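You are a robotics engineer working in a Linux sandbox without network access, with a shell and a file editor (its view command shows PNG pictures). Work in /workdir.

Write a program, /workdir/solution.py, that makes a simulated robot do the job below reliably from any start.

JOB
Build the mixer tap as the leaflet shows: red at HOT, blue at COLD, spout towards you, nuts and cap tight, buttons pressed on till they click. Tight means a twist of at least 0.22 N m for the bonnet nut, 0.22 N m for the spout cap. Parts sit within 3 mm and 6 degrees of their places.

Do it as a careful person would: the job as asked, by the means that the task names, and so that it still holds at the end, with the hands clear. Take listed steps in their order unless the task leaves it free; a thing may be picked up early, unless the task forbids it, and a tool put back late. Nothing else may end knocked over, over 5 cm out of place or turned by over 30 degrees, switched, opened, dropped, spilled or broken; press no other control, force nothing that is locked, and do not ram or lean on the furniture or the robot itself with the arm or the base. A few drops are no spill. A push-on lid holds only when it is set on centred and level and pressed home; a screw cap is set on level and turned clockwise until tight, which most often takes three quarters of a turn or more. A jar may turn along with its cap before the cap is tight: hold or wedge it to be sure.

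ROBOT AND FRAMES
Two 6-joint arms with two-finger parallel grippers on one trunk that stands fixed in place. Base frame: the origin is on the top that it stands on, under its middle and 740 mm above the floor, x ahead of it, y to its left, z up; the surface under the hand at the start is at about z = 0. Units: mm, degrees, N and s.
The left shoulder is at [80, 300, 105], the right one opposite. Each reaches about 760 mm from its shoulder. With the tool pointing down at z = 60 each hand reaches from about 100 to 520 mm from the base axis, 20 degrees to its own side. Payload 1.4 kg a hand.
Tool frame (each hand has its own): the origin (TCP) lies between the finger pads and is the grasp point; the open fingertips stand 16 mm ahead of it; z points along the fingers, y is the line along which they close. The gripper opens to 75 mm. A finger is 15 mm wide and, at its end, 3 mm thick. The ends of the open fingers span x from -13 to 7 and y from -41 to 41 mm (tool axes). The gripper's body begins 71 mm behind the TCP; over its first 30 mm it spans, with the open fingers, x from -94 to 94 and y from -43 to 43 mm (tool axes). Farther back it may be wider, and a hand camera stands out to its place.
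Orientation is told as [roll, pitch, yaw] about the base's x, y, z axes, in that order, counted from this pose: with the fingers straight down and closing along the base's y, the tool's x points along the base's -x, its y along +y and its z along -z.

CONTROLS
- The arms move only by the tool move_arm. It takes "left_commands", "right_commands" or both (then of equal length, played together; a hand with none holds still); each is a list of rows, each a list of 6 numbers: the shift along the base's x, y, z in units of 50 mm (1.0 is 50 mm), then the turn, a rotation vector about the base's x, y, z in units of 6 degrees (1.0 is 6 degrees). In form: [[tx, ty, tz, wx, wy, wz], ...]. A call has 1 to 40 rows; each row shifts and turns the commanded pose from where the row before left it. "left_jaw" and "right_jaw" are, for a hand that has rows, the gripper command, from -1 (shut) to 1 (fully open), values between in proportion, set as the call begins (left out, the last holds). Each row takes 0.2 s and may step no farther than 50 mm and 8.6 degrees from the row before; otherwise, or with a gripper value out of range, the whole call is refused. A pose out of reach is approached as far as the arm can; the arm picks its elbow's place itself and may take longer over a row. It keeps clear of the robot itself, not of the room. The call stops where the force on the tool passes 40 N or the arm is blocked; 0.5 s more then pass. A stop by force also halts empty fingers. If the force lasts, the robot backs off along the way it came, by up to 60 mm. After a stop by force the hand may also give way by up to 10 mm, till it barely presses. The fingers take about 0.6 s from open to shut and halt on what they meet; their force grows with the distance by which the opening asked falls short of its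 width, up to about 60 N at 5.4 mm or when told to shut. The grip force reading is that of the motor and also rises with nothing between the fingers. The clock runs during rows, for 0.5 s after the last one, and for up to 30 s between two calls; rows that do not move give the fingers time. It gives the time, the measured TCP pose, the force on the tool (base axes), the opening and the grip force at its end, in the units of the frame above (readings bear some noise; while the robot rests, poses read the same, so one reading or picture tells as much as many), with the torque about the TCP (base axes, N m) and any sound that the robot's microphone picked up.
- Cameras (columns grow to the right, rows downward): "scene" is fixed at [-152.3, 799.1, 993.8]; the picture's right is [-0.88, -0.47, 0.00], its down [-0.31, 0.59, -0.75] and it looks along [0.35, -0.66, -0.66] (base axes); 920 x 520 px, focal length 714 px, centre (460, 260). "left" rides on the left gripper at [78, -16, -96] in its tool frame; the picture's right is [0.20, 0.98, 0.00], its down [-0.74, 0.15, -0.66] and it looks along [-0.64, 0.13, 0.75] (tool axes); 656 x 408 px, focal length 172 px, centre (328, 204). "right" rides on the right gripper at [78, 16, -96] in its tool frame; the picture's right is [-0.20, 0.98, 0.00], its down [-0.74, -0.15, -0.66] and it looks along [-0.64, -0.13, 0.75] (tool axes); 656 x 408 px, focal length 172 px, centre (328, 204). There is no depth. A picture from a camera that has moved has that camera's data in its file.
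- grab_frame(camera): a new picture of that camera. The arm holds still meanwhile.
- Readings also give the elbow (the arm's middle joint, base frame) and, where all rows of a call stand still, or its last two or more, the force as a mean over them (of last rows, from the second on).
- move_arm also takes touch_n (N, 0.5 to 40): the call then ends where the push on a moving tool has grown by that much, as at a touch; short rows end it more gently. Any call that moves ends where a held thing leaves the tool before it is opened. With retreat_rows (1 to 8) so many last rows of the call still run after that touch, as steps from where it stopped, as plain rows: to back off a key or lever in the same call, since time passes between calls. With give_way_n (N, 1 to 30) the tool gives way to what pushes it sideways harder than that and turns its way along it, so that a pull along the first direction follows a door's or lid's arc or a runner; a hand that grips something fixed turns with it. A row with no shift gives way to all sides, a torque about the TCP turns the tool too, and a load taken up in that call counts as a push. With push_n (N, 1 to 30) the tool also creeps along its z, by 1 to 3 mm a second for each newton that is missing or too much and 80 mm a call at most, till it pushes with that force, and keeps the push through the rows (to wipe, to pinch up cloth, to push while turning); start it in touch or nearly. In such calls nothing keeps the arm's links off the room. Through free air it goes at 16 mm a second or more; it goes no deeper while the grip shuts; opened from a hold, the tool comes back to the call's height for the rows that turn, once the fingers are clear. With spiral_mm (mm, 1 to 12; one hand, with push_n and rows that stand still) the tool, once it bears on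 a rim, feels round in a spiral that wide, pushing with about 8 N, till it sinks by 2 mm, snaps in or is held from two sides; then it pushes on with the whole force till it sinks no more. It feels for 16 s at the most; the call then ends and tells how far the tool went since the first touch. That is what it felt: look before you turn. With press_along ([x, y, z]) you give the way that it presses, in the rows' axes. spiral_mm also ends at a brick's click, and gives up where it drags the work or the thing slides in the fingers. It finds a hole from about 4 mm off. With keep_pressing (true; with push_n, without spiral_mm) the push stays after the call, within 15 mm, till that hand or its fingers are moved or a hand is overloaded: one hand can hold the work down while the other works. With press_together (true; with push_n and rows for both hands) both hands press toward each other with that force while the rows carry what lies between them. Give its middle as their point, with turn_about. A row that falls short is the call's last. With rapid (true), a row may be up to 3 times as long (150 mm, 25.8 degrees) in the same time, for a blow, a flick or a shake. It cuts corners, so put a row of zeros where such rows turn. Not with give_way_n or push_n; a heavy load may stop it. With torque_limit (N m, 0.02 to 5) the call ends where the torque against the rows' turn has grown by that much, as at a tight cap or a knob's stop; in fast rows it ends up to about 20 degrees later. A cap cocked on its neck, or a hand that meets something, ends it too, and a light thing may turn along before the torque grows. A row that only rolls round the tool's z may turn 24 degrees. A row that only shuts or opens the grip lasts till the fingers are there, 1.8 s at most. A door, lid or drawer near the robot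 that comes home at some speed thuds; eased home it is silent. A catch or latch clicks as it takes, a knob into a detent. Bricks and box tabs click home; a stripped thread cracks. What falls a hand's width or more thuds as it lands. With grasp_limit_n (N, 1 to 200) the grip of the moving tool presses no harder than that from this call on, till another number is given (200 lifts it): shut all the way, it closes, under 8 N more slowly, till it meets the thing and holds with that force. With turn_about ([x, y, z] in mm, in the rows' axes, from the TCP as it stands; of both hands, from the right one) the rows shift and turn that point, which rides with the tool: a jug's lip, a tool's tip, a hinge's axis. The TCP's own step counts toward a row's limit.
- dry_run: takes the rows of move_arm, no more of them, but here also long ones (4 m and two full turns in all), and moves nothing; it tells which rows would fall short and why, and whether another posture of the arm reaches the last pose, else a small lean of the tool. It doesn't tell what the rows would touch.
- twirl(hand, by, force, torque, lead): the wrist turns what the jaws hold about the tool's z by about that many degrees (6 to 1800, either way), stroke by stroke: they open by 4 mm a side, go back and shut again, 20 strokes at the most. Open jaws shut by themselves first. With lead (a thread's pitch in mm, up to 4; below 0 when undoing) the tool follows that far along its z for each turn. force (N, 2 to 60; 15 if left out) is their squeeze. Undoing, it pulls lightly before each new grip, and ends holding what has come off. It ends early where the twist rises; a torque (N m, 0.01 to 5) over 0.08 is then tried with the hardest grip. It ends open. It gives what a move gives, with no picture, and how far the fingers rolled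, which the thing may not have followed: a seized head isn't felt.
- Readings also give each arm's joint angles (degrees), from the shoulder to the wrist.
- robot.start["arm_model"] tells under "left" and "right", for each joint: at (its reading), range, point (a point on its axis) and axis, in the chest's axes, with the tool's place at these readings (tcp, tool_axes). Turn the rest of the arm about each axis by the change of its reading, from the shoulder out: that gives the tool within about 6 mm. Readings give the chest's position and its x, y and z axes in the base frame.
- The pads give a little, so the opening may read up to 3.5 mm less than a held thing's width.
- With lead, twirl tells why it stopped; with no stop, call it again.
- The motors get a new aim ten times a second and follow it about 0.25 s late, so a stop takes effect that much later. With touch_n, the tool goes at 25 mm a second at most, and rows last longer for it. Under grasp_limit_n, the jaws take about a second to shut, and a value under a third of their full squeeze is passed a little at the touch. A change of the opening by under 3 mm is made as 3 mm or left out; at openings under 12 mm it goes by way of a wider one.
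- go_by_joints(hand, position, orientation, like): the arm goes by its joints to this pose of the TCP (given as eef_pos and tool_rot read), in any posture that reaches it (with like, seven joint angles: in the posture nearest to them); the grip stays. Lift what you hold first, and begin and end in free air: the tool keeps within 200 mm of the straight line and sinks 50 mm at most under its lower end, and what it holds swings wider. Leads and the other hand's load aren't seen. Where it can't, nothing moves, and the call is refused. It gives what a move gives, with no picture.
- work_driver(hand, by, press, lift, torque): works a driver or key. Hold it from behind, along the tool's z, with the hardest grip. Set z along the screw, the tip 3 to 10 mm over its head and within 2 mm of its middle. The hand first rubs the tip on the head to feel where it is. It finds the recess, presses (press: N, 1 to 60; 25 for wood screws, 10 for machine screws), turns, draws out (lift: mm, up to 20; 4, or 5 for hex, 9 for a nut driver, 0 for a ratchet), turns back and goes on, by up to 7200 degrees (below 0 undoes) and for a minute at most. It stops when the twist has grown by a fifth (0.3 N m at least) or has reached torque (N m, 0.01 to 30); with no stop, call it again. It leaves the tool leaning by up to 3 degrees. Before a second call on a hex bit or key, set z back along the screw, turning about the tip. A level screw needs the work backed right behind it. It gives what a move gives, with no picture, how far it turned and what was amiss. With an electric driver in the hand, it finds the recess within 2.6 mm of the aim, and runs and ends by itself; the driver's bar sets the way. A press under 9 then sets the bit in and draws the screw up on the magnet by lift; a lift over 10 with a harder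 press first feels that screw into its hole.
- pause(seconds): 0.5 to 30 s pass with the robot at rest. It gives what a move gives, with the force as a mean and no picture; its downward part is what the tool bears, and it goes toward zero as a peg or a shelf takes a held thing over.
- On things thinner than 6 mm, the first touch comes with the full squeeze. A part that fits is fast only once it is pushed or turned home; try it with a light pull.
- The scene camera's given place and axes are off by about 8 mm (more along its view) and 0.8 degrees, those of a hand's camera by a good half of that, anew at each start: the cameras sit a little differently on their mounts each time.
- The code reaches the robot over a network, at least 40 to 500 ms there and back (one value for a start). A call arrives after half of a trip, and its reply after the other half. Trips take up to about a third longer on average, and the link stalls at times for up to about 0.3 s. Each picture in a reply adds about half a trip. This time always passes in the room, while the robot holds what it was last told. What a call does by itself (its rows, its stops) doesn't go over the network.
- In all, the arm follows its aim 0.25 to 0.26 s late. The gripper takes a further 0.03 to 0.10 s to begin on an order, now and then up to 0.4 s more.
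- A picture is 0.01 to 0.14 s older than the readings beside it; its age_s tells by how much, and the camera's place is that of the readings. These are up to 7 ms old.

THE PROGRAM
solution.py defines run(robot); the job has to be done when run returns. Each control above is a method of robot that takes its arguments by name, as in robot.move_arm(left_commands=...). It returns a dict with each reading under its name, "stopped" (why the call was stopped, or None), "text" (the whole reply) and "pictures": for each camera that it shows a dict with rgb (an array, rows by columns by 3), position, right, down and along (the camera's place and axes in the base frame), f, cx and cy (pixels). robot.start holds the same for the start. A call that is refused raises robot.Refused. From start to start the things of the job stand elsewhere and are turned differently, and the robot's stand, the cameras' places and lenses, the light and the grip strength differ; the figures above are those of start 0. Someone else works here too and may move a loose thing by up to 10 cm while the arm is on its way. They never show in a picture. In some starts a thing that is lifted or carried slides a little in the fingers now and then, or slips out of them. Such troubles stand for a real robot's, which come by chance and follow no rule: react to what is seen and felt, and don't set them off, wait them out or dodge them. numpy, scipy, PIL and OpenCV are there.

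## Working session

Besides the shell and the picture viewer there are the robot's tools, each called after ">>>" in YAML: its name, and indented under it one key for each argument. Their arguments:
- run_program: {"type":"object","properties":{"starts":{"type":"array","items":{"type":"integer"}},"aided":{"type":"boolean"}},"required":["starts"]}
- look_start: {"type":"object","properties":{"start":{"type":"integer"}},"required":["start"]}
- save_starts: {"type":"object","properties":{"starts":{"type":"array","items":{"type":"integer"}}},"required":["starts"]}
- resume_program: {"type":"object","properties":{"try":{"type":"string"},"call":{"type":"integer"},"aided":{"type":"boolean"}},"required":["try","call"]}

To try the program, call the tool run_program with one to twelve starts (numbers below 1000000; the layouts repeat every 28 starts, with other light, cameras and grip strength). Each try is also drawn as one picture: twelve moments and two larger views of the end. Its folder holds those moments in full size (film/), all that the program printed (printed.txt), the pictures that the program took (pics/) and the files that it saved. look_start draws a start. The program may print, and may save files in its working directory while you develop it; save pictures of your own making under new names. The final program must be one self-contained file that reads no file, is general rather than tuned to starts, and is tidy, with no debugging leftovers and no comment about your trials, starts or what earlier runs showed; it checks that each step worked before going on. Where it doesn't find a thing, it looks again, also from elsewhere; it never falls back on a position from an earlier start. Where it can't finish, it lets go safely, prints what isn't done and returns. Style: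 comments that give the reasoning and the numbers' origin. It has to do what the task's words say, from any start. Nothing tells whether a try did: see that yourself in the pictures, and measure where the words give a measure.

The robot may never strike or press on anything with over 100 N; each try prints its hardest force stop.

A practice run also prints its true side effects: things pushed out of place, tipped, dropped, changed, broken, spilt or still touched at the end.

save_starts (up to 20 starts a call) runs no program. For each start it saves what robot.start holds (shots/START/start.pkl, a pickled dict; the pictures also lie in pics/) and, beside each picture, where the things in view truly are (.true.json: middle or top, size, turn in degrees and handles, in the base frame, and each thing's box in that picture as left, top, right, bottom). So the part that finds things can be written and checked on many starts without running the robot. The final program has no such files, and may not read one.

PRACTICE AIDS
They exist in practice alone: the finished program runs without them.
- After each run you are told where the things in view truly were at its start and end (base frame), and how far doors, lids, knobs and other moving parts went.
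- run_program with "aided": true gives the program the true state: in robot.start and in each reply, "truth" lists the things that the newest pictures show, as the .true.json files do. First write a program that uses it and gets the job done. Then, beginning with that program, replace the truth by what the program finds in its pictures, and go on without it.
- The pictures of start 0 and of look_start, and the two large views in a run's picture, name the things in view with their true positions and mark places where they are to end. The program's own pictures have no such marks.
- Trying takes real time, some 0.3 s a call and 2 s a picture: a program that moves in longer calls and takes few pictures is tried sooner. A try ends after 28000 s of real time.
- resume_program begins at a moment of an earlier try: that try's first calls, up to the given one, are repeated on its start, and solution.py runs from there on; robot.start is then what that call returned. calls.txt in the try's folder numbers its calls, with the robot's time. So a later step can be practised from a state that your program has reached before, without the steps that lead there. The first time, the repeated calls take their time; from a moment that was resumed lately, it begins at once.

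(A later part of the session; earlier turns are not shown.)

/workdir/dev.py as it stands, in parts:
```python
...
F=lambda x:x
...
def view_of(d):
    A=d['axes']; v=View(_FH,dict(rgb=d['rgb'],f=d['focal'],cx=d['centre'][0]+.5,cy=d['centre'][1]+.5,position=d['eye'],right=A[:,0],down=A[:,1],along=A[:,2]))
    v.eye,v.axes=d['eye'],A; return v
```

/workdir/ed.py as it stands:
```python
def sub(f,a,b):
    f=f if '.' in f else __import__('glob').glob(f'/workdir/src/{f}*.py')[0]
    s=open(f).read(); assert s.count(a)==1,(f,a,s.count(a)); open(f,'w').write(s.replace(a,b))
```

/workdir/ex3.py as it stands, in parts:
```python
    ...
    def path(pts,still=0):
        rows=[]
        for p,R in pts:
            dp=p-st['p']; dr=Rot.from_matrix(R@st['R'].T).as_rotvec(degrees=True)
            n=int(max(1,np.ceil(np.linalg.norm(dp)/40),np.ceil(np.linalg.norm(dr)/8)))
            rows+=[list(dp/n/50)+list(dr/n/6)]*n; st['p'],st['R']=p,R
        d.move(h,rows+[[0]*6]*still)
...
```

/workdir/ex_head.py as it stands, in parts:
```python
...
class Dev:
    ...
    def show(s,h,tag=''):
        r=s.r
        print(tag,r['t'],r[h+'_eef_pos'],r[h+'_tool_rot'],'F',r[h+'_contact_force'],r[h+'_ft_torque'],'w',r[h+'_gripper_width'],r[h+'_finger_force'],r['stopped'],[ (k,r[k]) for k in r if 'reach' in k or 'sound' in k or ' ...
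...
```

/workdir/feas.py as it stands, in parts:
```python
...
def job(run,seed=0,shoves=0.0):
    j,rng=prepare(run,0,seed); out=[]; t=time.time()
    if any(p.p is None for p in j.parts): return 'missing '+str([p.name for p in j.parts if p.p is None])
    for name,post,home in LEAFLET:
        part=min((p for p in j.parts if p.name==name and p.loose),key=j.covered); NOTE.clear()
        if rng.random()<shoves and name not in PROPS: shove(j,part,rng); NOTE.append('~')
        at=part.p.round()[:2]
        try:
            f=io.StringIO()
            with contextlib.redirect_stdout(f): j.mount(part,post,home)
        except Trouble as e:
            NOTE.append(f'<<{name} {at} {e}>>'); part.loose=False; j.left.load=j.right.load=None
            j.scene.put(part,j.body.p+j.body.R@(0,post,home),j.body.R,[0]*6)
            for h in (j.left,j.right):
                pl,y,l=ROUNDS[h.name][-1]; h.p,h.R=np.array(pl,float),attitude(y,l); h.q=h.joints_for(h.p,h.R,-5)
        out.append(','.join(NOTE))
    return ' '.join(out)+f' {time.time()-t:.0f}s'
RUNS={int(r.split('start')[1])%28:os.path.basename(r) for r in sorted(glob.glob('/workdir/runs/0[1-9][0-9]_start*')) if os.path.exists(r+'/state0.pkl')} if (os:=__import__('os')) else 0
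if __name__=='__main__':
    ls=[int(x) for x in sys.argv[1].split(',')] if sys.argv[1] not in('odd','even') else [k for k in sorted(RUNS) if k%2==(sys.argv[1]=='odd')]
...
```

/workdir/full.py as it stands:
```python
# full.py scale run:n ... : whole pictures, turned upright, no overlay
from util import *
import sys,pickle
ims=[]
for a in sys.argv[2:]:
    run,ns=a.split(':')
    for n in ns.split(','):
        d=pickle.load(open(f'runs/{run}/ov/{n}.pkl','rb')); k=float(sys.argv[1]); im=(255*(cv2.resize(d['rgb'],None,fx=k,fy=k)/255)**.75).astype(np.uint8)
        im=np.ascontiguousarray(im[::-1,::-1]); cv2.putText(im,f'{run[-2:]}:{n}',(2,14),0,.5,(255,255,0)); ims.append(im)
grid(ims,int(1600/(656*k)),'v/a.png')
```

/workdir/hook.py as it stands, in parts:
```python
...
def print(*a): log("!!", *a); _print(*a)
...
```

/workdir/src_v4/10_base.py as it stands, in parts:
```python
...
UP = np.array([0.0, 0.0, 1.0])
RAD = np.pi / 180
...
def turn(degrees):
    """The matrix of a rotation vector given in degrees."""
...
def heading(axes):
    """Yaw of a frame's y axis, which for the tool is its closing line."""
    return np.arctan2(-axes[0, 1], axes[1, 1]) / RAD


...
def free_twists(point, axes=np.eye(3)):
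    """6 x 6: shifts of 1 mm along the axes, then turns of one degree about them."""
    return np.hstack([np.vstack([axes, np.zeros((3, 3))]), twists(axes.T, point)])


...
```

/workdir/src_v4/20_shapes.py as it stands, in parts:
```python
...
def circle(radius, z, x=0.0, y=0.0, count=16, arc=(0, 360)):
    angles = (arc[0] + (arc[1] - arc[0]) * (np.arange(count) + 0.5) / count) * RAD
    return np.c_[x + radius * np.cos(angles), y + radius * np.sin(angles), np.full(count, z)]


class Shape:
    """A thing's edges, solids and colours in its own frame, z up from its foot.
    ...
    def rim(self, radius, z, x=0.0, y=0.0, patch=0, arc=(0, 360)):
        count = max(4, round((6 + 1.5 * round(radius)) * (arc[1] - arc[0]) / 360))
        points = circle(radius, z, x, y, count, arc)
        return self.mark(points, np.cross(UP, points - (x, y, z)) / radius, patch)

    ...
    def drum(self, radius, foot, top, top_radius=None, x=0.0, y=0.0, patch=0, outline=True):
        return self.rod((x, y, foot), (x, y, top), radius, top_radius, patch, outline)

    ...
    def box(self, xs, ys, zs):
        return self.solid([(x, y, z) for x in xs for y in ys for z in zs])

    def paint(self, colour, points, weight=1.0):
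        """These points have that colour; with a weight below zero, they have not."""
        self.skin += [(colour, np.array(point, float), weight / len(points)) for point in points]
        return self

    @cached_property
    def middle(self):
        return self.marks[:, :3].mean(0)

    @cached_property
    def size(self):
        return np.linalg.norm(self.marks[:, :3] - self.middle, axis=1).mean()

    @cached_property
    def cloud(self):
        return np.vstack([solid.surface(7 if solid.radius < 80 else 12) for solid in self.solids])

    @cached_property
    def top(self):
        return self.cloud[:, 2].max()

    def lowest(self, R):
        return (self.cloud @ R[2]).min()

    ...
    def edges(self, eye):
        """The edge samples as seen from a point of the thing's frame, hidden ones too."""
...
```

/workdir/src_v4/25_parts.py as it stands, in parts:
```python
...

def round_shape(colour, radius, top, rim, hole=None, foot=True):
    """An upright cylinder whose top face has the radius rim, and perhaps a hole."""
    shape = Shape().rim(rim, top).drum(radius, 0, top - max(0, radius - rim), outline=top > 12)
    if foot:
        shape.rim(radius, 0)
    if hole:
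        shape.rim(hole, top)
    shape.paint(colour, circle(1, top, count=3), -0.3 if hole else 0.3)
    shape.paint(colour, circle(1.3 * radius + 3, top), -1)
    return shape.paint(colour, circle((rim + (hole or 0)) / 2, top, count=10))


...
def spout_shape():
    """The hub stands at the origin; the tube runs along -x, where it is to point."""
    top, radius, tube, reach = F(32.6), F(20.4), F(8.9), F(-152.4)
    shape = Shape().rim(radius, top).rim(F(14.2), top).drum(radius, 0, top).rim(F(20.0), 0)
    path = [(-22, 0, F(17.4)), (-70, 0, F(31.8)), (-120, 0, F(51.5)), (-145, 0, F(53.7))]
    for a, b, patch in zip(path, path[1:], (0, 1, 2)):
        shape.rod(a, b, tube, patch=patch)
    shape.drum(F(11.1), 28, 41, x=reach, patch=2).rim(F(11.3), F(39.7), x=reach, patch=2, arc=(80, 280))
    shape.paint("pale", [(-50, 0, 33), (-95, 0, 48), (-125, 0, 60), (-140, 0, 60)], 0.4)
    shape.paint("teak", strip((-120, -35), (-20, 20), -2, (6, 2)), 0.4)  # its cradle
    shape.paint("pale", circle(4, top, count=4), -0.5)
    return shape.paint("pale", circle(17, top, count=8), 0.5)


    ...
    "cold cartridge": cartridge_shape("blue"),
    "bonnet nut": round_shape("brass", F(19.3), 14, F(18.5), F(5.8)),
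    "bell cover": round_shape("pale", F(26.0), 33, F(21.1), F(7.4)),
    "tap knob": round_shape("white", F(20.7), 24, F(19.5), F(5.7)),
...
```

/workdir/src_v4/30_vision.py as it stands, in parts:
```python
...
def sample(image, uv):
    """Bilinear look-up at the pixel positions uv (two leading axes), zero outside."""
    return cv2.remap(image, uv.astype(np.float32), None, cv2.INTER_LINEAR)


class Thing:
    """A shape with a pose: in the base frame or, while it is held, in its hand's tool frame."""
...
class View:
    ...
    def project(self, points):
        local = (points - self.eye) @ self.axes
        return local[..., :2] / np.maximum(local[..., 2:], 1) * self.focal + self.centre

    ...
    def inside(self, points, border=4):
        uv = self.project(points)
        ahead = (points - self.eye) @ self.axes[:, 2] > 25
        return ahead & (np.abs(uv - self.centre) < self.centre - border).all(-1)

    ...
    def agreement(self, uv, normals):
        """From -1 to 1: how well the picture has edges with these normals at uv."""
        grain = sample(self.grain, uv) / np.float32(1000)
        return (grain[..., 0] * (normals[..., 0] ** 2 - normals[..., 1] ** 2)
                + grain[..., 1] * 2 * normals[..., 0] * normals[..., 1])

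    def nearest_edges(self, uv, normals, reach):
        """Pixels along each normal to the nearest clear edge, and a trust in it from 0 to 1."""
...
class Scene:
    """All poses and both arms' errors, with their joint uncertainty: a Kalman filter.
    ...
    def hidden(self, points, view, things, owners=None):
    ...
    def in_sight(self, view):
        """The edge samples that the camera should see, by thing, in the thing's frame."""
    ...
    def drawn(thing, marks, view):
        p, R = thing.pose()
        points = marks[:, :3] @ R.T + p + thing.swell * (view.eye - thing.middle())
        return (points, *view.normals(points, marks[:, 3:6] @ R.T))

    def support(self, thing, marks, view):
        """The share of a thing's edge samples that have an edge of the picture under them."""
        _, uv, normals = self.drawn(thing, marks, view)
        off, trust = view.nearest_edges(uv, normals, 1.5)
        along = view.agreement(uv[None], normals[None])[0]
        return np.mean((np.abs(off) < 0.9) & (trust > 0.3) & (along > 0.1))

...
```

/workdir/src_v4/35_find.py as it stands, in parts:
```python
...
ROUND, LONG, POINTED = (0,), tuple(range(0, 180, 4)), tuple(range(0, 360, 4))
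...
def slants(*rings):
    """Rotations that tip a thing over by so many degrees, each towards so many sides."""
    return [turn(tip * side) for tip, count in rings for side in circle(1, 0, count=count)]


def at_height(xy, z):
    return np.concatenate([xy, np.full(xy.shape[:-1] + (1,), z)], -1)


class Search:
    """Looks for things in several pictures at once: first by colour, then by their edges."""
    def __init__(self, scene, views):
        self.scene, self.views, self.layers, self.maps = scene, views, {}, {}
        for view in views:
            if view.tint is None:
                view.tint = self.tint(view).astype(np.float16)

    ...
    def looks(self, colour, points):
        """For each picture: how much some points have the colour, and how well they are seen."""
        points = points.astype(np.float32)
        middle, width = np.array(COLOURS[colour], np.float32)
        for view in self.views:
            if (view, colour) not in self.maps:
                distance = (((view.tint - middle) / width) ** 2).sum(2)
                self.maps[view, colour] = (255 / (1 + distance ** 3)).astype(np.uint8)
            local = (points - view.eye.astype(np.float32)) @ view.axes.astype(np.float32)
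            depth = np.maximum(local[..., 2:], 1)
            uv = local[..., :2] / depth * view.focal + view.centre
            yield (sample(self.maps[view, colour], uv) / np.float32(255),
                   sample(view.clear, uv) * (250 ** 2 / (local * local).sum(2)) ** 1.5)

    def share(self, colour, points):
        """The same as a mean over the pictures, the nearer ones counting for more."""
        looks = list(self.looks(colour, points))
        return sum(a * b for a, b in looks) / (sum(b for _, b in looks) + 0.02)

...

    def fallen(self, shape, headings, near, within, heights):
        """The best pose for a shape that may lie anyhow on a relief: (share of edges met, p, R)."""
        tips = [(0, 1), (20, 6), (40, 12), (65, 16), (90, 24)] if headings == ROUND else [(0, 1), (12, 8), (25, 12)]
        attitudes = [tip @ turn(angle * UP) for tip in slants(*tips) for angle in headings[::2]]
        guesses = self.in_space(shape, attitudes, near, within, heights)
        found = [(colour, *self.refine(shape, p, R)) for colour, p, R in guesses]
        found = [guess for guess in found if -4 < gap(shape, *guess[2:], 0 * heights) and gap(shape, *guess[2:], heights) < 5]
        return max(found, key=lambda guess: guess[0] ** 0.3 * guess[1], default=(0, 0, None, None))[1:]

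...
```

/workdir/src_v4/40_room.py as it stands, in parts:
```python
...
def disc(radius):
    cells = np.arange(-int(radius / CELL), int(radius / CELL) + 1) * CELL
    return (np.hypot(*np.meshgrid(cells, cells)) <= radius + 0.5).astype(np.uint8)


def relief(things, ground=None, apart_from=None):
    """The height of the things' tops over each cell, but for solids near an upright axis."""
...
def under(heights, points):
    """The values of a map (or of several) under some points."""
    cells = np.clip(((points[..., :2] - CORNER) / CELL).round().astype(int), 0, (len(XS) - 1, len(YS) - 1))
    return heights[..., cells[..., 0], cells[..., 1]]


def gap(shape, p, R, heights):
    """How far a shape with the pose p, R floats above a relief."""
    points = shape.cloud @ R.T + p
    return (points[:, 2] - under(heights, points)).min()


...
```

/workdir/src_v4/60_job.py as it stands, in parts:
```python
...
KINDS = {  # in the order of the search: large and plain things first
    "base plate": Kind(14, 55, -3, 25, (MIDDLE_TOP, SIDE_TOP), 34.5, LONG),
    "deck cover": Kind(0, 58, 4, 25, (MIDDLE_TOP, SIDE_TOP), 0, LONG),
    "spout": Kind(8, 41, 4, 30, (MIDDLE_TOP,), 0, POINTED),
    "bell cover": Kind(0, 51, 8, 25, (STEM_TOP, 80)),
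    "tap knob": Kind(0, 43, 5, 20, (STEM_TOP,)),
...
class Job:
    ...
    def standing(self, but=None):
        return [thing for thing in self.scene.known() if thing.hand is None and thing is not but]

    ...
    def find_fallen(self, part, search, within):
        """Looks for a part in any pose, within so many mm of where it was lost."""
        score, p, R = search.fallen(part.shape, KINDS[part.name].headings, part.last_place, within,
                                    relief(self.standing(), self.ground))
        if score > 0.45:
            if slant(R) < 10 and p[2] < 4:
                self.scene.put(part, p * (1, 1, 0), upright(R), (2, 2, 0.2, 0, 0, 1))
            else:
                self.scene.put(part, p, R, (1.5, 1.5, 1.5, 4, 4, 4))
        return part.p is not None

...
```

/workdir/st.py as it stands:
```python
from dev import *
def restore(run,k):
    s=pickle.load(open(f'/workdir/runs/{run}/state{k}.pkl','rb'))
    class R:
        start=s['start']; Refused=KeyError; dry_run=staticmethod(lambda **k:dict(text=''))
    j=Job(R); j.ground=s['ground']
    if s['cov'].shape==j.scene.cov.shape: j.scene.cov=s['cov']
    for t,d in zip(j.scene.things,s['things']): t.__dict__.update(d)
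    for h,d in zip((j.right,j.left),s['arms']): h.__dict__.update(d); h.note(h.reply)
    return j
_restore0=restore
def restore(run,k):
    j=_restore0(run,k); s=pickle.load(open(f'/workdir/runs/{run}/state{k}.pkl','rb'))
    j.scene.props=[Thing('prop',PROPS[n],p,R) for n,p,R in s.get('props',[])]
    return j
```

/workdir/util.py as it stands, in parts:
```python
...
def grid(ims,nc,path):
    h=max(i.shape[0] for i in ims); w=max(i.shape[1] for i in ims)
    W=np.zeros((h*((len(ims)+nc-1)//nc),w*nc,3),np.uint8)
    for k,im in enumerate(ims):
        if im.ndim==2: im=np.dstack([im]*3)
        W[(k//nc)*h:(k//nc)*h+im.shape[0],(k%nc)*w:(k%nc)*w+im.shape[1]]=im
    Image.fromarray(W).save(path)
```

View /workdir/v/a.png

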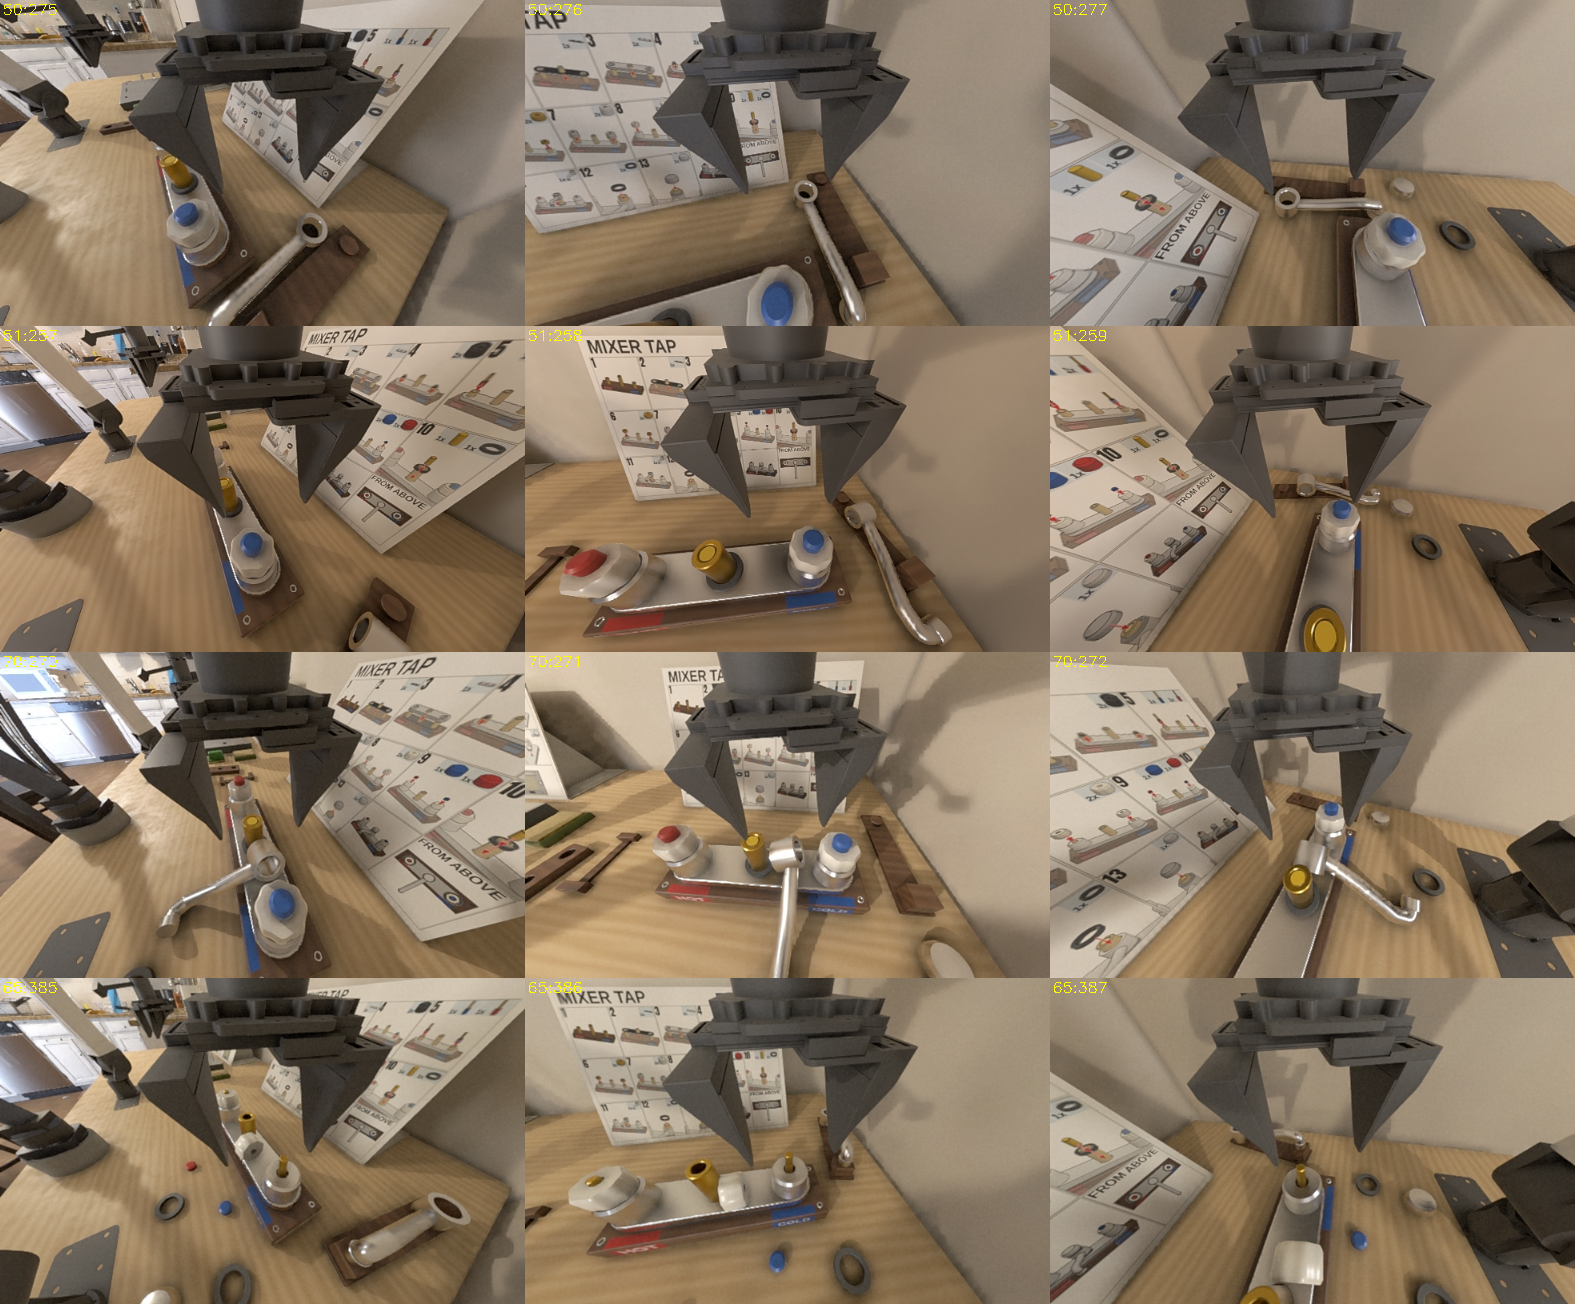

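```bash
cd /workdir; export OMP_NUM_THREADS=1
python3 - <<'E'
from ed import sub
s=open('src/35_find.py').read()
a=s.index('    def fallen(self, shape, headings')
new='''    def fallen(self, shape, attitudes, near, within, heights):
        """The best pose for a shape that may lie anyhow on a relief: (share of edges met, p, R)."""
        for view in self.views:
            self.novel[view] = self.unexplained(view)
        guesses = self.in_space(shape, attitudes, near, within, heights)
        guesses = [(colour, *self.nudge(Thing("guess", shape, p, R))) for colour, p, R in guesses]
        guesses = sorted(guesses, key=lambda guess: -guess[0] ** 0.3 * guess[1])[:30]
        found = [(colour, *self.refine(guess)) for colour, _, guess in guesses]
        found = [(colour, score, p, R) for colour, score, p, R in found
                 if -4 < p[2] + shape.lowest(R) and gap(shape, p, R, heights) < 5]
        return max(found, key=lambda guess: guess[0] ** 0.3 * guess[1], default=(0, 0, None, None))[1:]

    def unexplained(self, view):
        """Which pixels are not on an edge of a thing that is known."""
        novel = np.ones_like(view.clear)
        for thing, marks in self.scene.in_sight(view).items():
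            if thing.hand is None:
                points, along = marks[:, :3] @ thing.R.T + thing.p, 2.5 * marks[:, 3:6] @ thing.R.T
                strokes = view.project(np.stack([points - along, points + along], 1))
                cv2.polylines(novel, list((strokes * 16).round().astype(np.int32)), False, 0, 2, shift=4)
        return novel

    def in_space(self, shape, attitudes, near, within, heights):
        """As by_colour, but at all heights up to the relief: (score, p, R)."""
        step = np.clip(shape.size / 4, 2.5, 5)
        skin = [(colour, point - shape.middle, weight) for colour, point, weight in shape.flesh]
        pad = int(max(np.linalg.norm(point) for _, point, _ in skin) / step) + 2
        low = np.r_[np.maximum(near[:2] - within, (60, -480)), 0]
        high = np.r_[np.minimum(near[:2] + within, (650, 400)), 135]
        ranges = [a + step * np.arange(-pad, (b - a) // step + pad) for a, b in zip(low, high)]
        cells = np.stack(np.meshgrid(*ranges, indexing="ij"), -1)
        # Nothing lies in another thing, nor on what is too steep for it: the leaflet, the walls.
        known = relief([thing for thing in self.scene.known() if thing.hand is None])
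        steep = heights > np.maximum(known, 45)
        free = cells[..., 2] > under(known + 999 * steep, cells[:, :, :1]) - 2
        space = {colour: np.array([self.share(colour, slab) for slab in cells]) * free
                 for colour in {colour for colour, _, _ in skin}}
        inner = (slice(pad, -pad),) * 3
        cells, found = cells[inner], []
        borne = under(cv2.dilate(heights * ~steep, disc(min(shape.size, 60))), cells[:, :, :1])
        for R in attitudes:
            score = np.zeros(cells.shape[:3], np.float32)
            for colour, point, weight in skin:
                first = pad + (R @ point / step).round().astype(int)
                score += np.float32(weight) * space[colour][tuple(map(slice, first, first + score.shape))]
            drop = R[2] @ shape.middle - shape.lowest(R)
            score *= (cells[..., 2] > drop - step) & (cells[..., 2] < borne + drop + step)
            for _ in range(6):
                cell = np.unravel_index(score.argmax(), score.shape)
                found.append((score[cell], cells[cell], R))
                score[tuple(slice(max(0, k - 5), k + 6) for k in cell)] = 0
        found = sorted(found, key=lambda guess: -guess[0])[:400]
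        return [(score, middle - R @ shape.middle, R) for score, middle, R in found if score > 0.1]

    def sight(self, guess):
        """The edge samples of a guess that the four nearest pictures should show."""
        others = [thing for thing in self.scene.known() if thing.hand is None] + [guess]
        middle, sight = guess.middle(), {}
        for view in sorted(self.views, key=lambda view: (not view.inside(middle),
                                                         np.linalg.norm(view.eye - middle)))[:4]:
            marks = guess.shape.edges((view.eye - guess.p) @ guess.R)
            points = marks[:, :3] @ guess.R.T + guess.p
            shown = ~self.scene.hidden(points, view, others)
            shown &= sample(view.clear, view.project(points)[None])[0] > 0
            if shown.sum() > 6:
                sight[view] = marks[shown]
        return sight

    def nudge(self, guess):
        """Shifts a guess by up to 10 mm to where it meets most edges that are unexplained."""
        steps = np.arange(-10, 10.1, 1.25)
        shifts = np.stack(np.meshgrid(steps, steps, steps), -1).reshape(-1, 3)
        score, count = np.zeros(len(shifts)), 0.3 * len(guess.shape.marks)
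        for view, marks in self.sight(guess).items():
            points, uv, normals = Scene.drawn(guess, marks, view)
            moves = view.project(points.mean(0) + shifts) - view.project(points.mean(0))
            reach = min(int(np.abs(moves).max()) + 1, 25)
            uv = uv + np.stack(np.meshgrid(*[np.arange(-reach, reach + 1.0)] * 2), -1).reshape(-1, 1, 2)
            chart = (view.agreement(uv, normals) * sample(self.novel[view], uv)).sum(1)
            score += sample(chart.reshape(2 * reach + 1, -1), moves[None] + reach)[0]
            count += len(marks)
        score *= guess.p[2] + shifts[:, 2] + guess.shape.lowest(guess.R) > -3
        guess.p = guess.p + shifts[score.argmax()]
        return score.max() / count, guess

    def refine(self, guess):
        """Slides and turns a guess on to the pictures' nearest edges: (share of edges met, p, R)."""
        shape = guess.shape
        stiffness = np.diag(np.r_[1, 1, 1, np.full(3, (shape.size * RAD) ** 2)])
        for reaches in ((4, 3, 3), (2.5, 2, 2, 1.5)):
            sight = self.sight(guess)
            for reach in reaches:
                middle, matrix, vector = guess.middle(), stiffness.copy(), np.zeros(6)
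                for view, marks in sight.items():
                    points, uv, normals = Scene.drawn(guess, marks, view)
                    off, trust = view.nearest_edges(uv, normals, reach)
                    pulls = view.pulls(points, normals) @ free_twists(middle)
                    weight = trust / (1 + (off / (0.4 * reach)) ** 2)
                    matrix, vector = matrix + (pulls.T * weight) @ pulls, vector + (pulls.T * weight) @ off
                step = np.linalg.solve(matrix, vector)
                guess.R = turn(step[3:]) @ guess.R
                guess.p = middle + step[:3] - guess.R @ shape.middle
        met, count = 0, 0.3 * len(shape.marks)
        for view, marks in self.sight(guess).items():
            marks = marks[sample(self.novel[view], Scene.drawn(guess, marks, view)[1][None])[0] > 0]
            met += len(marks) and len(marks) * self.scene.support(guess, marks, view)
            count += len(marks)
        return met / count, guess.p, guess.R
'''
open('src/35_find.py','w').write(s[:a]+new)
sub('35','''        self.scene, self.views, self.layers, self.maps = scene, views, {}, {}
''','''        self.scene, self.views, self.layers, self.maps, self.novel = scene, views, {}, {}, {}
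''')
sub('35','''def at_height(xy, z):''','''def tumbles(headings):
    """The attitudes to try for a thing that has fallen."""
    if headings == ROUND:
        return slants((0, 1), (20, 6), (40, 12), (65, 16), (90, 24), (120, 16), (150, 8), (180, 1))
    if headings == LONG:
        return [tip @ turn(angle * UP) for tip in slants((0, 1), (12, 8), (25, 12)) for angle in LONG[::2]]
    return [turn(angle * UP) @ turn([0, dip, 0]) @ turn([roll, 0, 0])
            for angle in range(0, 360, 6) for roll in (0, 45, -45, 90, -90, 135, -135)
            for dip in -11 * np.cos(roll * RAD) + np.array([-21, -14, -7, 0, 7, 14])]


def at_height(xy, z):''')
sub('20','''    @cached_property
    def middle(self):''','''    @cached_property
    def flesh(self):
        """Its colours however it lies; a round thing has those of its top all the way down."""
        levels = (1, 0.65, 0.3) if self.size < 40 else (1,)
        return [(colour, point * (1, 1, level), weight / len(levels))
                for colour, point, weight in self.skin for level in levels]

    @cached_property
    def middle(self):''')
sub('25','''    shape.paint("pale", [(-50, 0, 33)''','''    core = np.vstack([np.linspace(a, b, 3, endpoint=False) for a, b in zip(path, path[1:])])[1:]
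    beside = [point + 22 * np.roll(side, 1) for point in core[1::3] for side in circle(1, 0, count=4)]
    shape.flesh = Shape().paint("pale", core, 0.7).paint("pale", beside, -0.6).paint(
        "pale", circle(15, top / 2, count=4), 0.3).skin
    shape.paint("pale", [(-50, 0, 33)''')
sub('25','''def round_shape(colour, radius, top, rim, hole=None, foot=True):
    """An upright cylinder whose top face has the radius rim, and perhaps a hole."""
    shape = Shape().rim(rim, top).drum(radius, 0, top - max(0, radius - rim), outline=top > 12)
    if foot:
        shape.rim(radius, 0)
    if hole:
        shape.rim(hole, top)
''','''def round_shape(colour, radius, top, rim, hole=None, mouth=None):
    """An upright cylinder whose top face has the radius rim, perhaps with a hole in it, which
    has the radius mouth underneath."""
    shape = Shape().rim(rim, top).drum(radius, 0, top - max(0, radius - rim), outline=top > 12)
    shape.rim(radius, 0)
    if hole:
        shape.rim(hole, top).rim(mouth or hole, 0)
''')
sub('25','F(18.5), F(5.8)),','F(18.5), F(5.8), F(14.8)),')
sub('25','F(21.1), F(7.4)),','F(21.1), F(7.4), F(23.0)),')
sub('60','''search.fallen(part.shape, KINDS[part.name].headings, part.last_place, within,''','''search.fallen(part.shape, tumbles(KINDS[part.name].headings), part.last_place, within,''')
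E
cat > fs.py <<'E'
# fs.py run:seek ... : the fallen search on recorded seeks; draws crops with the result
from st import *
import sys,os
np.set_printoptions(suppress=True,precision=2,linewidth=220)
def load(run,n):
    j=restore(run,f'_seek{n}'); s=pickle.load(open(f'runs/{run}/seek{n}.pkl','rb')); part=j.parts[s['part']]; views=[]
    for k,bits in s['views']:
        d=pickle.load(open(f'runs/{run}/ov/{k}.pkl','rb')); v=view_of(d); v.hand=getattr(j,d['hand']); v.opening=0; v.clear=np.unpackbits(bits).reshape(408,656); v.number=k; views.append(v)
    for h in (j.left,j.right): h.p=h.p+(0,0,3000)
    return j,part,views
def crop(v,shape,p,R,j,size=200):
    g=Thing('g',shape,p,R); P=g.middle(); c=v.project(P); k=size/(2*(shape.size*1.3+20)*v.focal/np.linalg.norm(P-v.eye))
    M=np.array([[-k,0,size/2+k*c[0]],[0,-k,size/2+k*c[1]]]); im=(255*(cv2.warpAffine(v.rgb,M,(size,size),flags=cv2.INTER_CUBIC)/255)**.7).astype(np.uint8)
    m=shape.edges((v.eye-p)@R); pts=m[:,:3]@R.T+p; pts=pts[~j.scene.hidden(pts,v,j.standing()+[g])]
    for q in v.project(pts)@M[:,:2].T+M[:,2]: cv2.circle(im,tuple(np.round(q*8).astype(int)),8,(0,255,0),-1,cv2.LINE_AA,3)
    return im
if __name__=='__main__':
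    ims=[]
    for a in sys.argv[2:]:
        run,ns=a.split(':'); run=run if '_' in run else '018_start'+run
        for n in ns.split(','):
            j,part,views=load(run,int(n)); t=time.time(); S=Search(j.scene,views)
            sc,p,R=S.fallen(part.shape,tumbles(KINDS[part.name].headings),part.last_place,130 if len(views)<5 else 700,relief(j.standing(),j.ground))
            print(run,n,part.name,len(views),round(sc,2),*([p.round(),R[:,2],round(heading(R))] if p is not None else []),f'{time.time()-t:.0f}s',flush=True)
            if p is None: continue
            vs=sorted(views,key=lambda v:np.linalg.norm(v.eye-p))[:3]
            for v in (vs+vs)[:3]: ims.append(crop(v,part.shape,p,R,j,175)); cv2.putText(ims[-1],f'{run[-2:]}:{n} {sc:.2f}',(2,12),0,.4,(255,255,0))
    grid(ims,9,f'v/{sys.argv[1]}.png')
E
python3 fs.py a 50:10 51:7 70:8 65:13,7 53:2 54:3 57:3 55:6
```

```text
018_start50 10 spout 3 0.71 [ 457. -361.    4.] [-0.16 -0.02  0.99] 1 7s
018_start51 7 spout 3 0.48 [ 221. -374.   34.] [ 0.14 -0.71 -0.69] -9 8s
018_start70 8 spout 3 0.34 [ 488. -243.   57.] [-0.73  0.18 -0.66] 118 8s
018_start65 13 tap knob 3 0.64 [ 311. -207.   73.] [ 0.14 -0.99 -0.  ] -82 4s
018_start65 7 bonnet nut 3 0.18 [421. -59.  19.] [-0.99  0.11  0.09] -5 3s
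018_start53 2 valve seat 3 0.55 [ 188. -189.    9.] [-0.01  1.    0.  ] 89 4s
018_start54 3 base plate 3 0.73 [325. -14.  24.] [-0.04  0.29  0.96] 97 5s
018_start57 3 bonnet nut 3 0.76 [ 395. -127.   15.] [ 0.03  0.02 -1.  ] -180 3s
018_start55 6 bonnet nut 3 0.83 [ 433. -304.   15.] [ 0.    0.01 -1.  ] -180 3s
```

View /workdir/v/a.png

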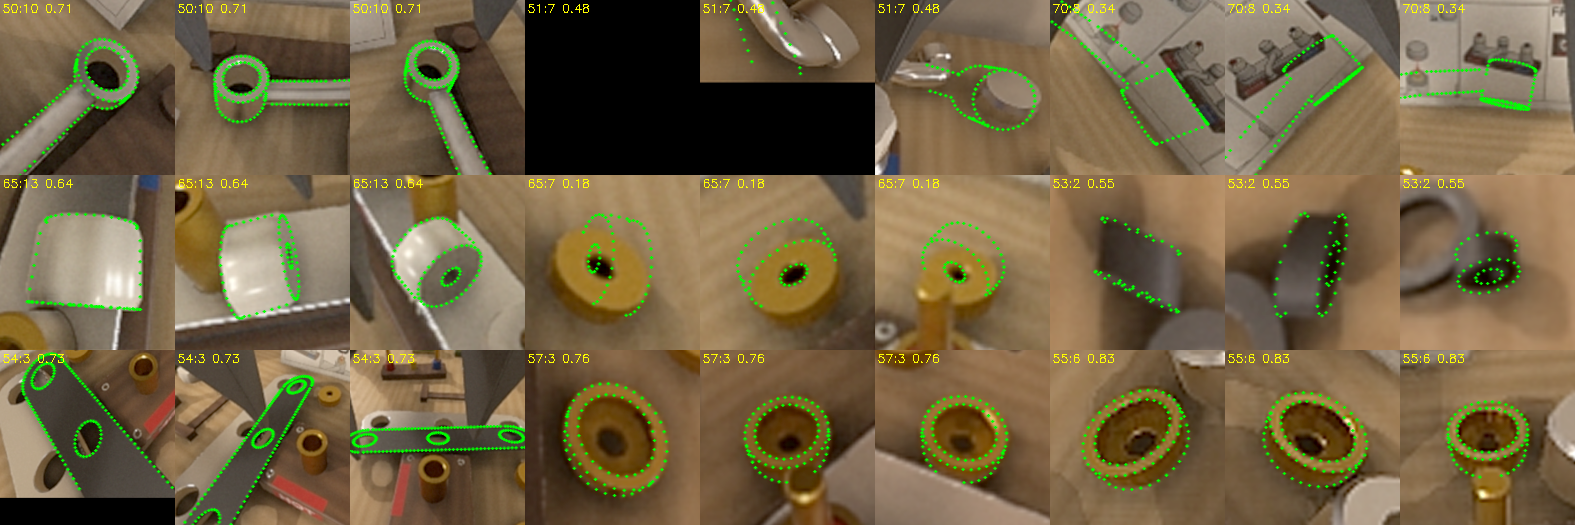

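```bash
cd /workdir; export OMP_NUM_THREADS=1; cat > t19.py <<'E'
from fs import *
ims=[]
for run,n,hub in (('018_start70',8,(325,-235,72)),('018_start51',7,(405,-400,28))):
    j,part,views=load(run,n); S=Search(j.scene,views); sh=part.shape; H=relief(j.standing(),j.ground)
    for v in views: S.novel[v]=S.unexplained(v)
    gs=S.in_space(sh,tumbles(POINTED),part.last_place,130,H)
    print('top',[(round(float(c),2),p.round().tolist()) for c,p,R in gs[:400:40]])
    print('near',[(k,round(float(c),2),p.round().tolist()) for k,(c,p,R) in enumerate(gs) if np.linalg.norm(p-hub)<35][:5])
    gs=S.in_space(sh,tumbles(POINTED),np.array(hub,float),25,H)[:150]
    r=sorted([(c,*S.nudge(Thing('g',sh,p,R))) for c,p,R in gs],key=lambda g:-g[1])[:10]
    r=sorted([(c,e,*S.refine(g)) for c,e,g in r],key=lambda g:-g[2])
    c,e,s,p,R=r[0]; print(c,e,s,p,R[:,2],R[:,0])
    print([(round(float(S.share(col,(R@pt+p)[None,None])[0,0]),1),round(w,2)) for col,pt,w in sh.flesh])
    for v in views:
        g=Thing('g',sh,p,R); m=sh.edges((v.eye-p)@R); im=(255*(v.rgb/255)**.7).astype(np.uint8); im=cv2.resize(im,None,fx=2,fy=2)
        for q in v.project(m[:,:3]@R.T+p)*2+.5: cv2.circle(im,tuple(np.round(q*8).astype(int)),8,(0,255,0),-1,cv2.LINE_AA,3)
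        u,w=(v.project(p+R@(-60,0,30))*2).astype(int); im=np.pad(im,((400,400),(400,400),(0,0)))[w+200:w+600,u+140:u+660]; ims.append(np.ascontiguousarray(im[::-1,::-1]))
grid(ims,3,'v/a.png')
E
python3 t19.py
```

```text
top [(0.82, [447.0, -163.0, 75.0]), (0.72, [435.0, -120.0, 64.0]), (0.69, [450.0, -193.0, 104.0]), (0.68, [490.0, -158.0, 39.0]), (0.67, [435.0, -160.0, 71.0]), (0.66, [486.0, -295.0, 54.0]), (0.65, [473.0, -162.0, 69.0]), (0.65, [463.0, -220.0, 100.0]), (0.64, [454.0, -194.0, 73.0]), (0.64, [484.0, -130.0, 34.0])]
near [(30, 0.73, [326.0, -247.0, 90.0]), (53, 0.71, [345.0, -242.0, 100.0]), (63, 0.7, [341.0, -258.0, 76.0]), (92, 0.68, [300.0, -249.0, 67.0]), (192, 0.66, [306.0, -242.0, 74.0])]
0.684426 0.30987991482324595 0.3557415642165838 [ 329.51 -248.57   88.26] [-0.05  0.82 -0.58] [0.93 0.25 0.28]
[(1.0, 0.09), (1.0, 0.09), (1.0, 0.09), (0.8, 0.09), (0.5, 0.09), (0.6, 0.09), (0.4, 0.09), (0.5, 0.09), (0.1, -0.05), (0.0, -0.05), (0.5, -0.05), (0.0, -0.05), (0.4, -0.05), (0.0, -0.05), (0.0, -0.05), (0.0, -0.05), (0.0, -0.05), (0.0, -0.05), (0.5, -0.05), (0.0, -0.05), (1.0, 0.07), (0.8, 0.07), (0.4, 0.07), (0.8, 0.07)]
top [(0.91, [230.0, -363.0, 78.0]), (0.81, [505.0, -285.0, 49.0]), (0.79, [490.0, -276.0, 64.0]), (0.78, [484.0, -219.0, 75.0]), (0.78, [471.0, -336.0, 69.0]), (0.77, [495.0, -235.0, 68.0]), (0.76, [217.0, -391.0, 44.0]), (0.75, [516.0, -193.0, 34.0]), (0.74, [481.0, -129.0, 81.0]), (0.74, [475.0, -163.0, 46.0])]
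near [(3, 0.89, [407.0, -407.0, 56.0]), (4, 0.89, [401.0, -405.0, 58.0]), (8, 0.86, [408.0, -404.0, 51.0]), (10, 0.86, [409.0, -408.0, 46.0]), (14, 0.84, [407.0, -398.0, 58.0])]
0.67012155 0.5781610279834417 0.748197862291822 [ 410.54 -414.95   30.02] [-0.29  0.96 -0.03] [0.95 0.29 0.11]
[(1.0, 0.09), (0.9, 0.09), (0.9, 0.09), (1.0, 0.09), (1.0, 0.09), (1.0, 0.09), (0.7, 0.09), (0.8, 0.09), (0.0, -0.05), (0.8, -0.05), (0.0, -0.05), (0.9, -0.05), (0.0, -0.05), (0.1, -0.05), (0.0, -0.05), (1.0, -0.05), (0.0, -0.05), (0.1, -0.05), (0.1, -0.05), (0.9, -0.05), (0.5, 0.07), (0.2, 0.07), (1.0, 0.07), (0.9, 0.07)]
```

View /workdir/v/a.png

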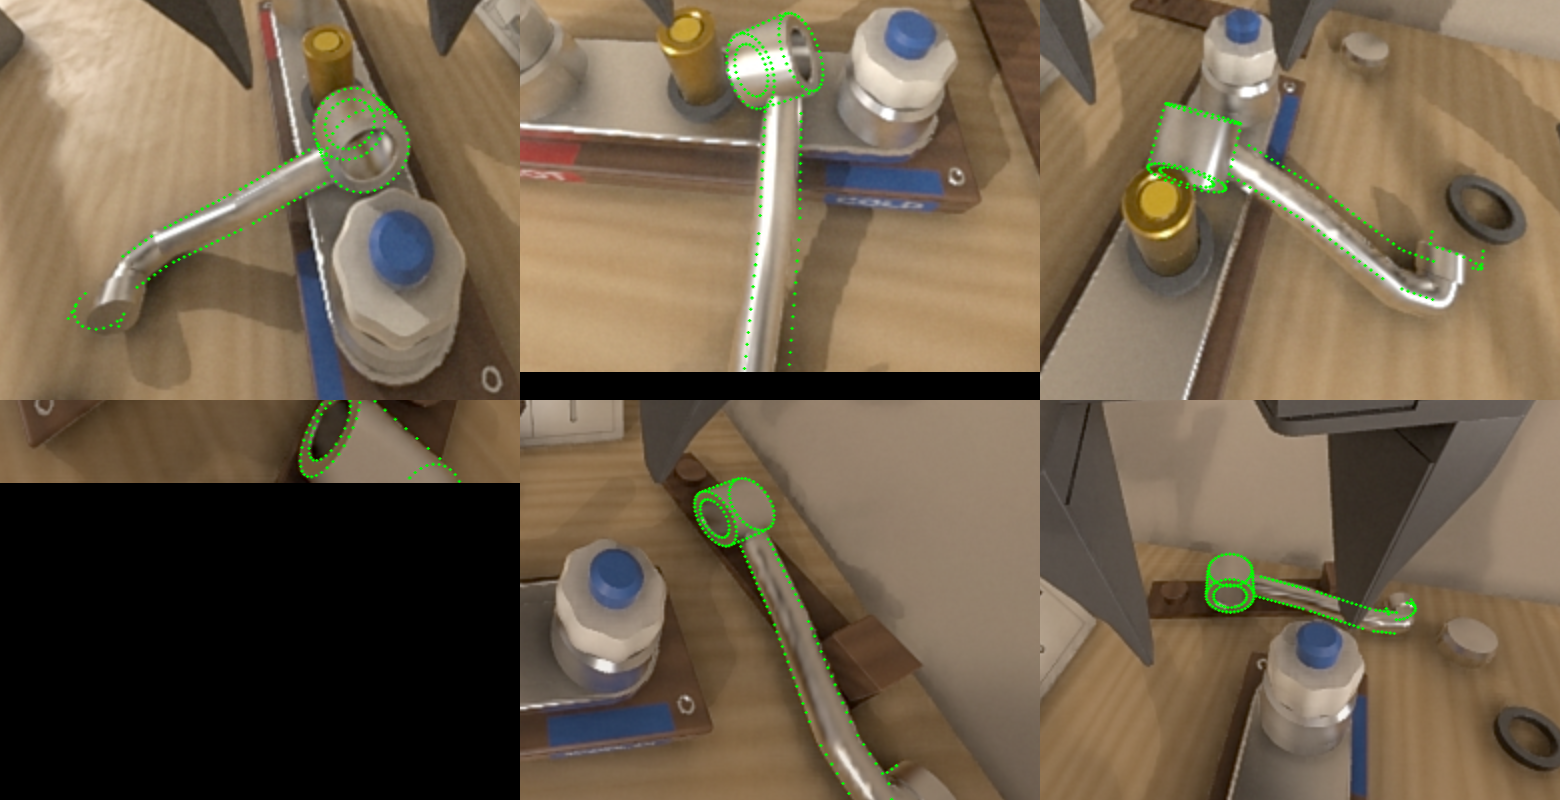

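```bash
cd /workdir; export OMP_NUM_THREADS=1; python3 - <<'E'
from ed import sub
s=open('src/35_find.py').read()
a=s.index('    def fallen(self, shape, attitudes'); b=s.index('    def sight(self, guess)')
new='''    def fallen(self, shape, attitudes, near, within, heights):
        """The best pose for a shape that may lie anyhow on a relief: (share of edges met, p, R)."""
        known = relief([thing for thing in self.scene.known() if thing.hand is None])
        steep = heights > np.maximum(known, 45)  # the leaflet and the walls: nothing rests on them
        heights = heights * ~steep
        for view in self.views:
            self.heed[view] = view.clear * self.before_table(view, steep)
            self.novel[view] = self.heed[view] * self.unexplained(view)

        def best(guesses, count):
            nudged = [(colour, *self.nudge(Thing("guess", shape, p, R))) for colour, p, R in guesses]
            nudged = sorted(nudged, key=lambda guess: -guess[0] ** 0.3 * guess[1])[:count]
            found = [(colour, *self.refine(guess)) for colour, _, guess in nudged]
            return [(colour, score, p, R) for colour, score, p, R in found
                    if p[2] + shape.lowest(R) > -4 and gap(shape, p, R, heights) < 5]

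        found = best(self.in_space(shape, attitudes, near, within, known + 999 * steep, heights), 30)
        for _ in range(2):  # the edges pull from a few pixels only, so try the best ones turned a little
            found = sorted(found, key=lambda guess: -guess[0] ** 0.3 * guess[1])[:4]
            turns = [turn(angle * axis) for axis in np.eye(3) for angle in (-20, -10, -4, 4, 10, 20)]
            found += best([(colour, p + (R - R @ by) @ shape.middle, R @ by)
                           for colour, _, p, R in found for by in turns], 12)
        return max(found, key=lambda guess: guess[0] ** 0.3 * guess[1], default=(0, 0, None, None))[1:]

    @staticmethod
    def before_table(view, steep):
        """Which pixels have the table for a background."""
        pixels = np.stack(np.meshgrid(*map(np.arange, view.clear.shape[::-1])), -1)
        rays = at_height(pixels - view.centre, view.focal) @ view.axes.T
        feet = view.eye - rays * view.eye[2] / np.minimum(rays[..., 2:], -1)
        return (rays[..., 2] < -1) & ~under(steep, feet)

    def unexplained(self, view):
        """Which pixels are not on an edge of a thing that is known."""
        novel = np.ones_like(view.clear)
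        for thing, marks in self.scene.in_sight(view).items():
            if thing.hand is None:
                points, along = marks[:, :3] @ thing.R.T + thing.p, 2.5 * marks[:, 3:6] @ thing.R.T
                strokes = view.project(np.stack([points - along, points + along], 1))
                cv2.polylines(novel, list((strokes * 16).round().astype(np.int32)), False, 0, 2, shift=4)
        return novel

    def in_space(self, shape, attitudes, near, within, taken, heights):
        """As by_colour, but at all heights above what is taken, resting on a relief: (score, p, R)."""
        step = np.clip(shape.size / 4, 2.5, 5)
        skin = [(colour, point - shape.middle, weight) for colour, point, weight in shape.flesh]
        pad = int(max(np.linalg.norm(point) for _, point, _ in skin) / step) + 2
        low = np.r_[np.maximum(near[:2] - within, (60, -480)), 0]
        high = np.r_[np.minimum(near[:2] + within, (650, 400)), 135]
        ranges = [a + step * np.arange(-pad, (b - a) // step + pad) for a, b in zip(low, high)]
        cells = np.stack(np.meshgrid(*ranges, indexing="ij"), -1)
        free = cells[..., 2] > under(taken, cells[:, :, :1]) - 2
        space = {colour: np.array([self.share(colour, slab) for slab in cells]) * free
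                 for colour in {colour for colour, _, _ in skin}}
        inner = (slice(pad, -pad),) * 3
        cells, found = cells[inner], []
        borne = under(cv2.dilate(heights, disc(min(shape.size, 60))), cells[:, :, :1])
        for R in attitudes:
            score = np.zeros(cells.shape[:3], np.float32)
            for colour, point, weight in skin:
                first = pad + (R @ point / step).round().astype(int)
                score += np.float32(weight) * space[colour][tuple(map(slice, first, first + score.shape))]
            drop = R[2] @ shape.middle - shape.lowest(R)
            score *= (cells[..., 2] > drop - step) & (cells[..., 2] < borne + drop + step)
            for _ in range(6):
                cell = np.unravel_index(score.argmax(), score.shape)
                found.append((score[cell], cells[cell] - R @ shape.middle, R))
                score[tuple(slice(max(0, k - 5), k + 6) for k in cell)] = 0
        found = [guess for guess in found if guess[0] > 0.1 and gap(shape, *guess[1:], heights) < 12]
        return sorted(found, key=lambda guess: -guess[0])[:500]

'''
open('src/35_find.py','w').write(s[:a]+new+s[b:])
sub('35','''        self.scene, self.views, self.layers, self.maps, self.novel = scene, views, {}, {}, {}
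''','''        self.scene, self.views, self.layers, self.maps = scene, views, {}, {}
        self.heed = {view: view.clear for view in views}  # the pixels whose colour counts
        self.novel = {}                                   # and those whose edges do
''')
sub('35','sample(view.clear, uv) * (250','sample(self.heed[view], uv) * (250')
E
python3 fs.py a 50:10 51:7 70:8 65:13,7 53:2 54:3 57:3 55:6 & python3 fs.py b 51:8 70:9 65:9 54:2 53:1 50:1,2 51:1 55:1; wait
```

```text
018_start50 10 spout 3 0.75 [ 458. -362.    4.] [-0.2  -0.01  0.98] 2 11s
018_start51 7 spout 3 0.48 [ 369. -415.   35.] [-0.19  0.72 -0.67] 164 10s
018_start70 8 spout 3 0.55 [ 511. -190.   34.] [-0.76  0.02 -0.65] 102 12s
018_start51 8 spout 18 0.45 [513. -28.  40.] [-0.69 -0.08 -0.72] -86 34s
018_start65 13 tap knob 3 0.65 [ 311. -207.   73.] [ 0.14 -0.99 -0.  ] 98 7s
018_start65 7 bonnet nut 3 0.18 [421. -59.  19.] [-0.99  0.11  0.09] -5 5s
018_start53 2 valve seat 3 0.53 [ 188. -180.   11.] [ 0.03 -1.    0.07] 80 6s
018_start54 3 base plate 3 0.73 [325. -14.  24.] [-0.04  0.29  0.96] 97 9s
018_start57 3 bonnet nut 3 0.78 [ 395. -127.   15.] [ 0.03  0.03 -1.  ] 176 5s
018_start55 6 bonnet nut 3 0.85 [ 433. -304.   15.] [ 0.01  0.01 -1.  ] -166 5s
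018_start70 9 spout 18 0.43 [487. -44.  59.] [-0.69 -0.03 -0.72] -76 37s
018_start65 9 bonnet nut 18 0.81 [ 490. -115.   14.] [-0.02  0.01 -1.  ] 178 11s
018_start54 2 tap knob 18 0.41 [593. 135.  21.] [-0.93  0.06  0.36] 5 8s
018_start53 1 base plate 3 0.67 [393. -93.  23.] [0.19 0.03 0.98] 126 7s
018_start50 1 valve seat 3 0.76 [247. -70.   0.] [-0.05 -0.03  1.  ] 0 4s
018_start50 2 hot cartridge 3 0.65 [204.  99.   9.] [-0.61  0.79  0.02] -51 5s
018_start51 1 valve seat 3 0.68 [ 285. -228.   30.] [-0.06  0.02  1.  ] -4 5s
018_start55 1 valve seat 3 0.82 [ 101. -152.   -0.] [-0.03  0.    1.  ] 20 5s
```

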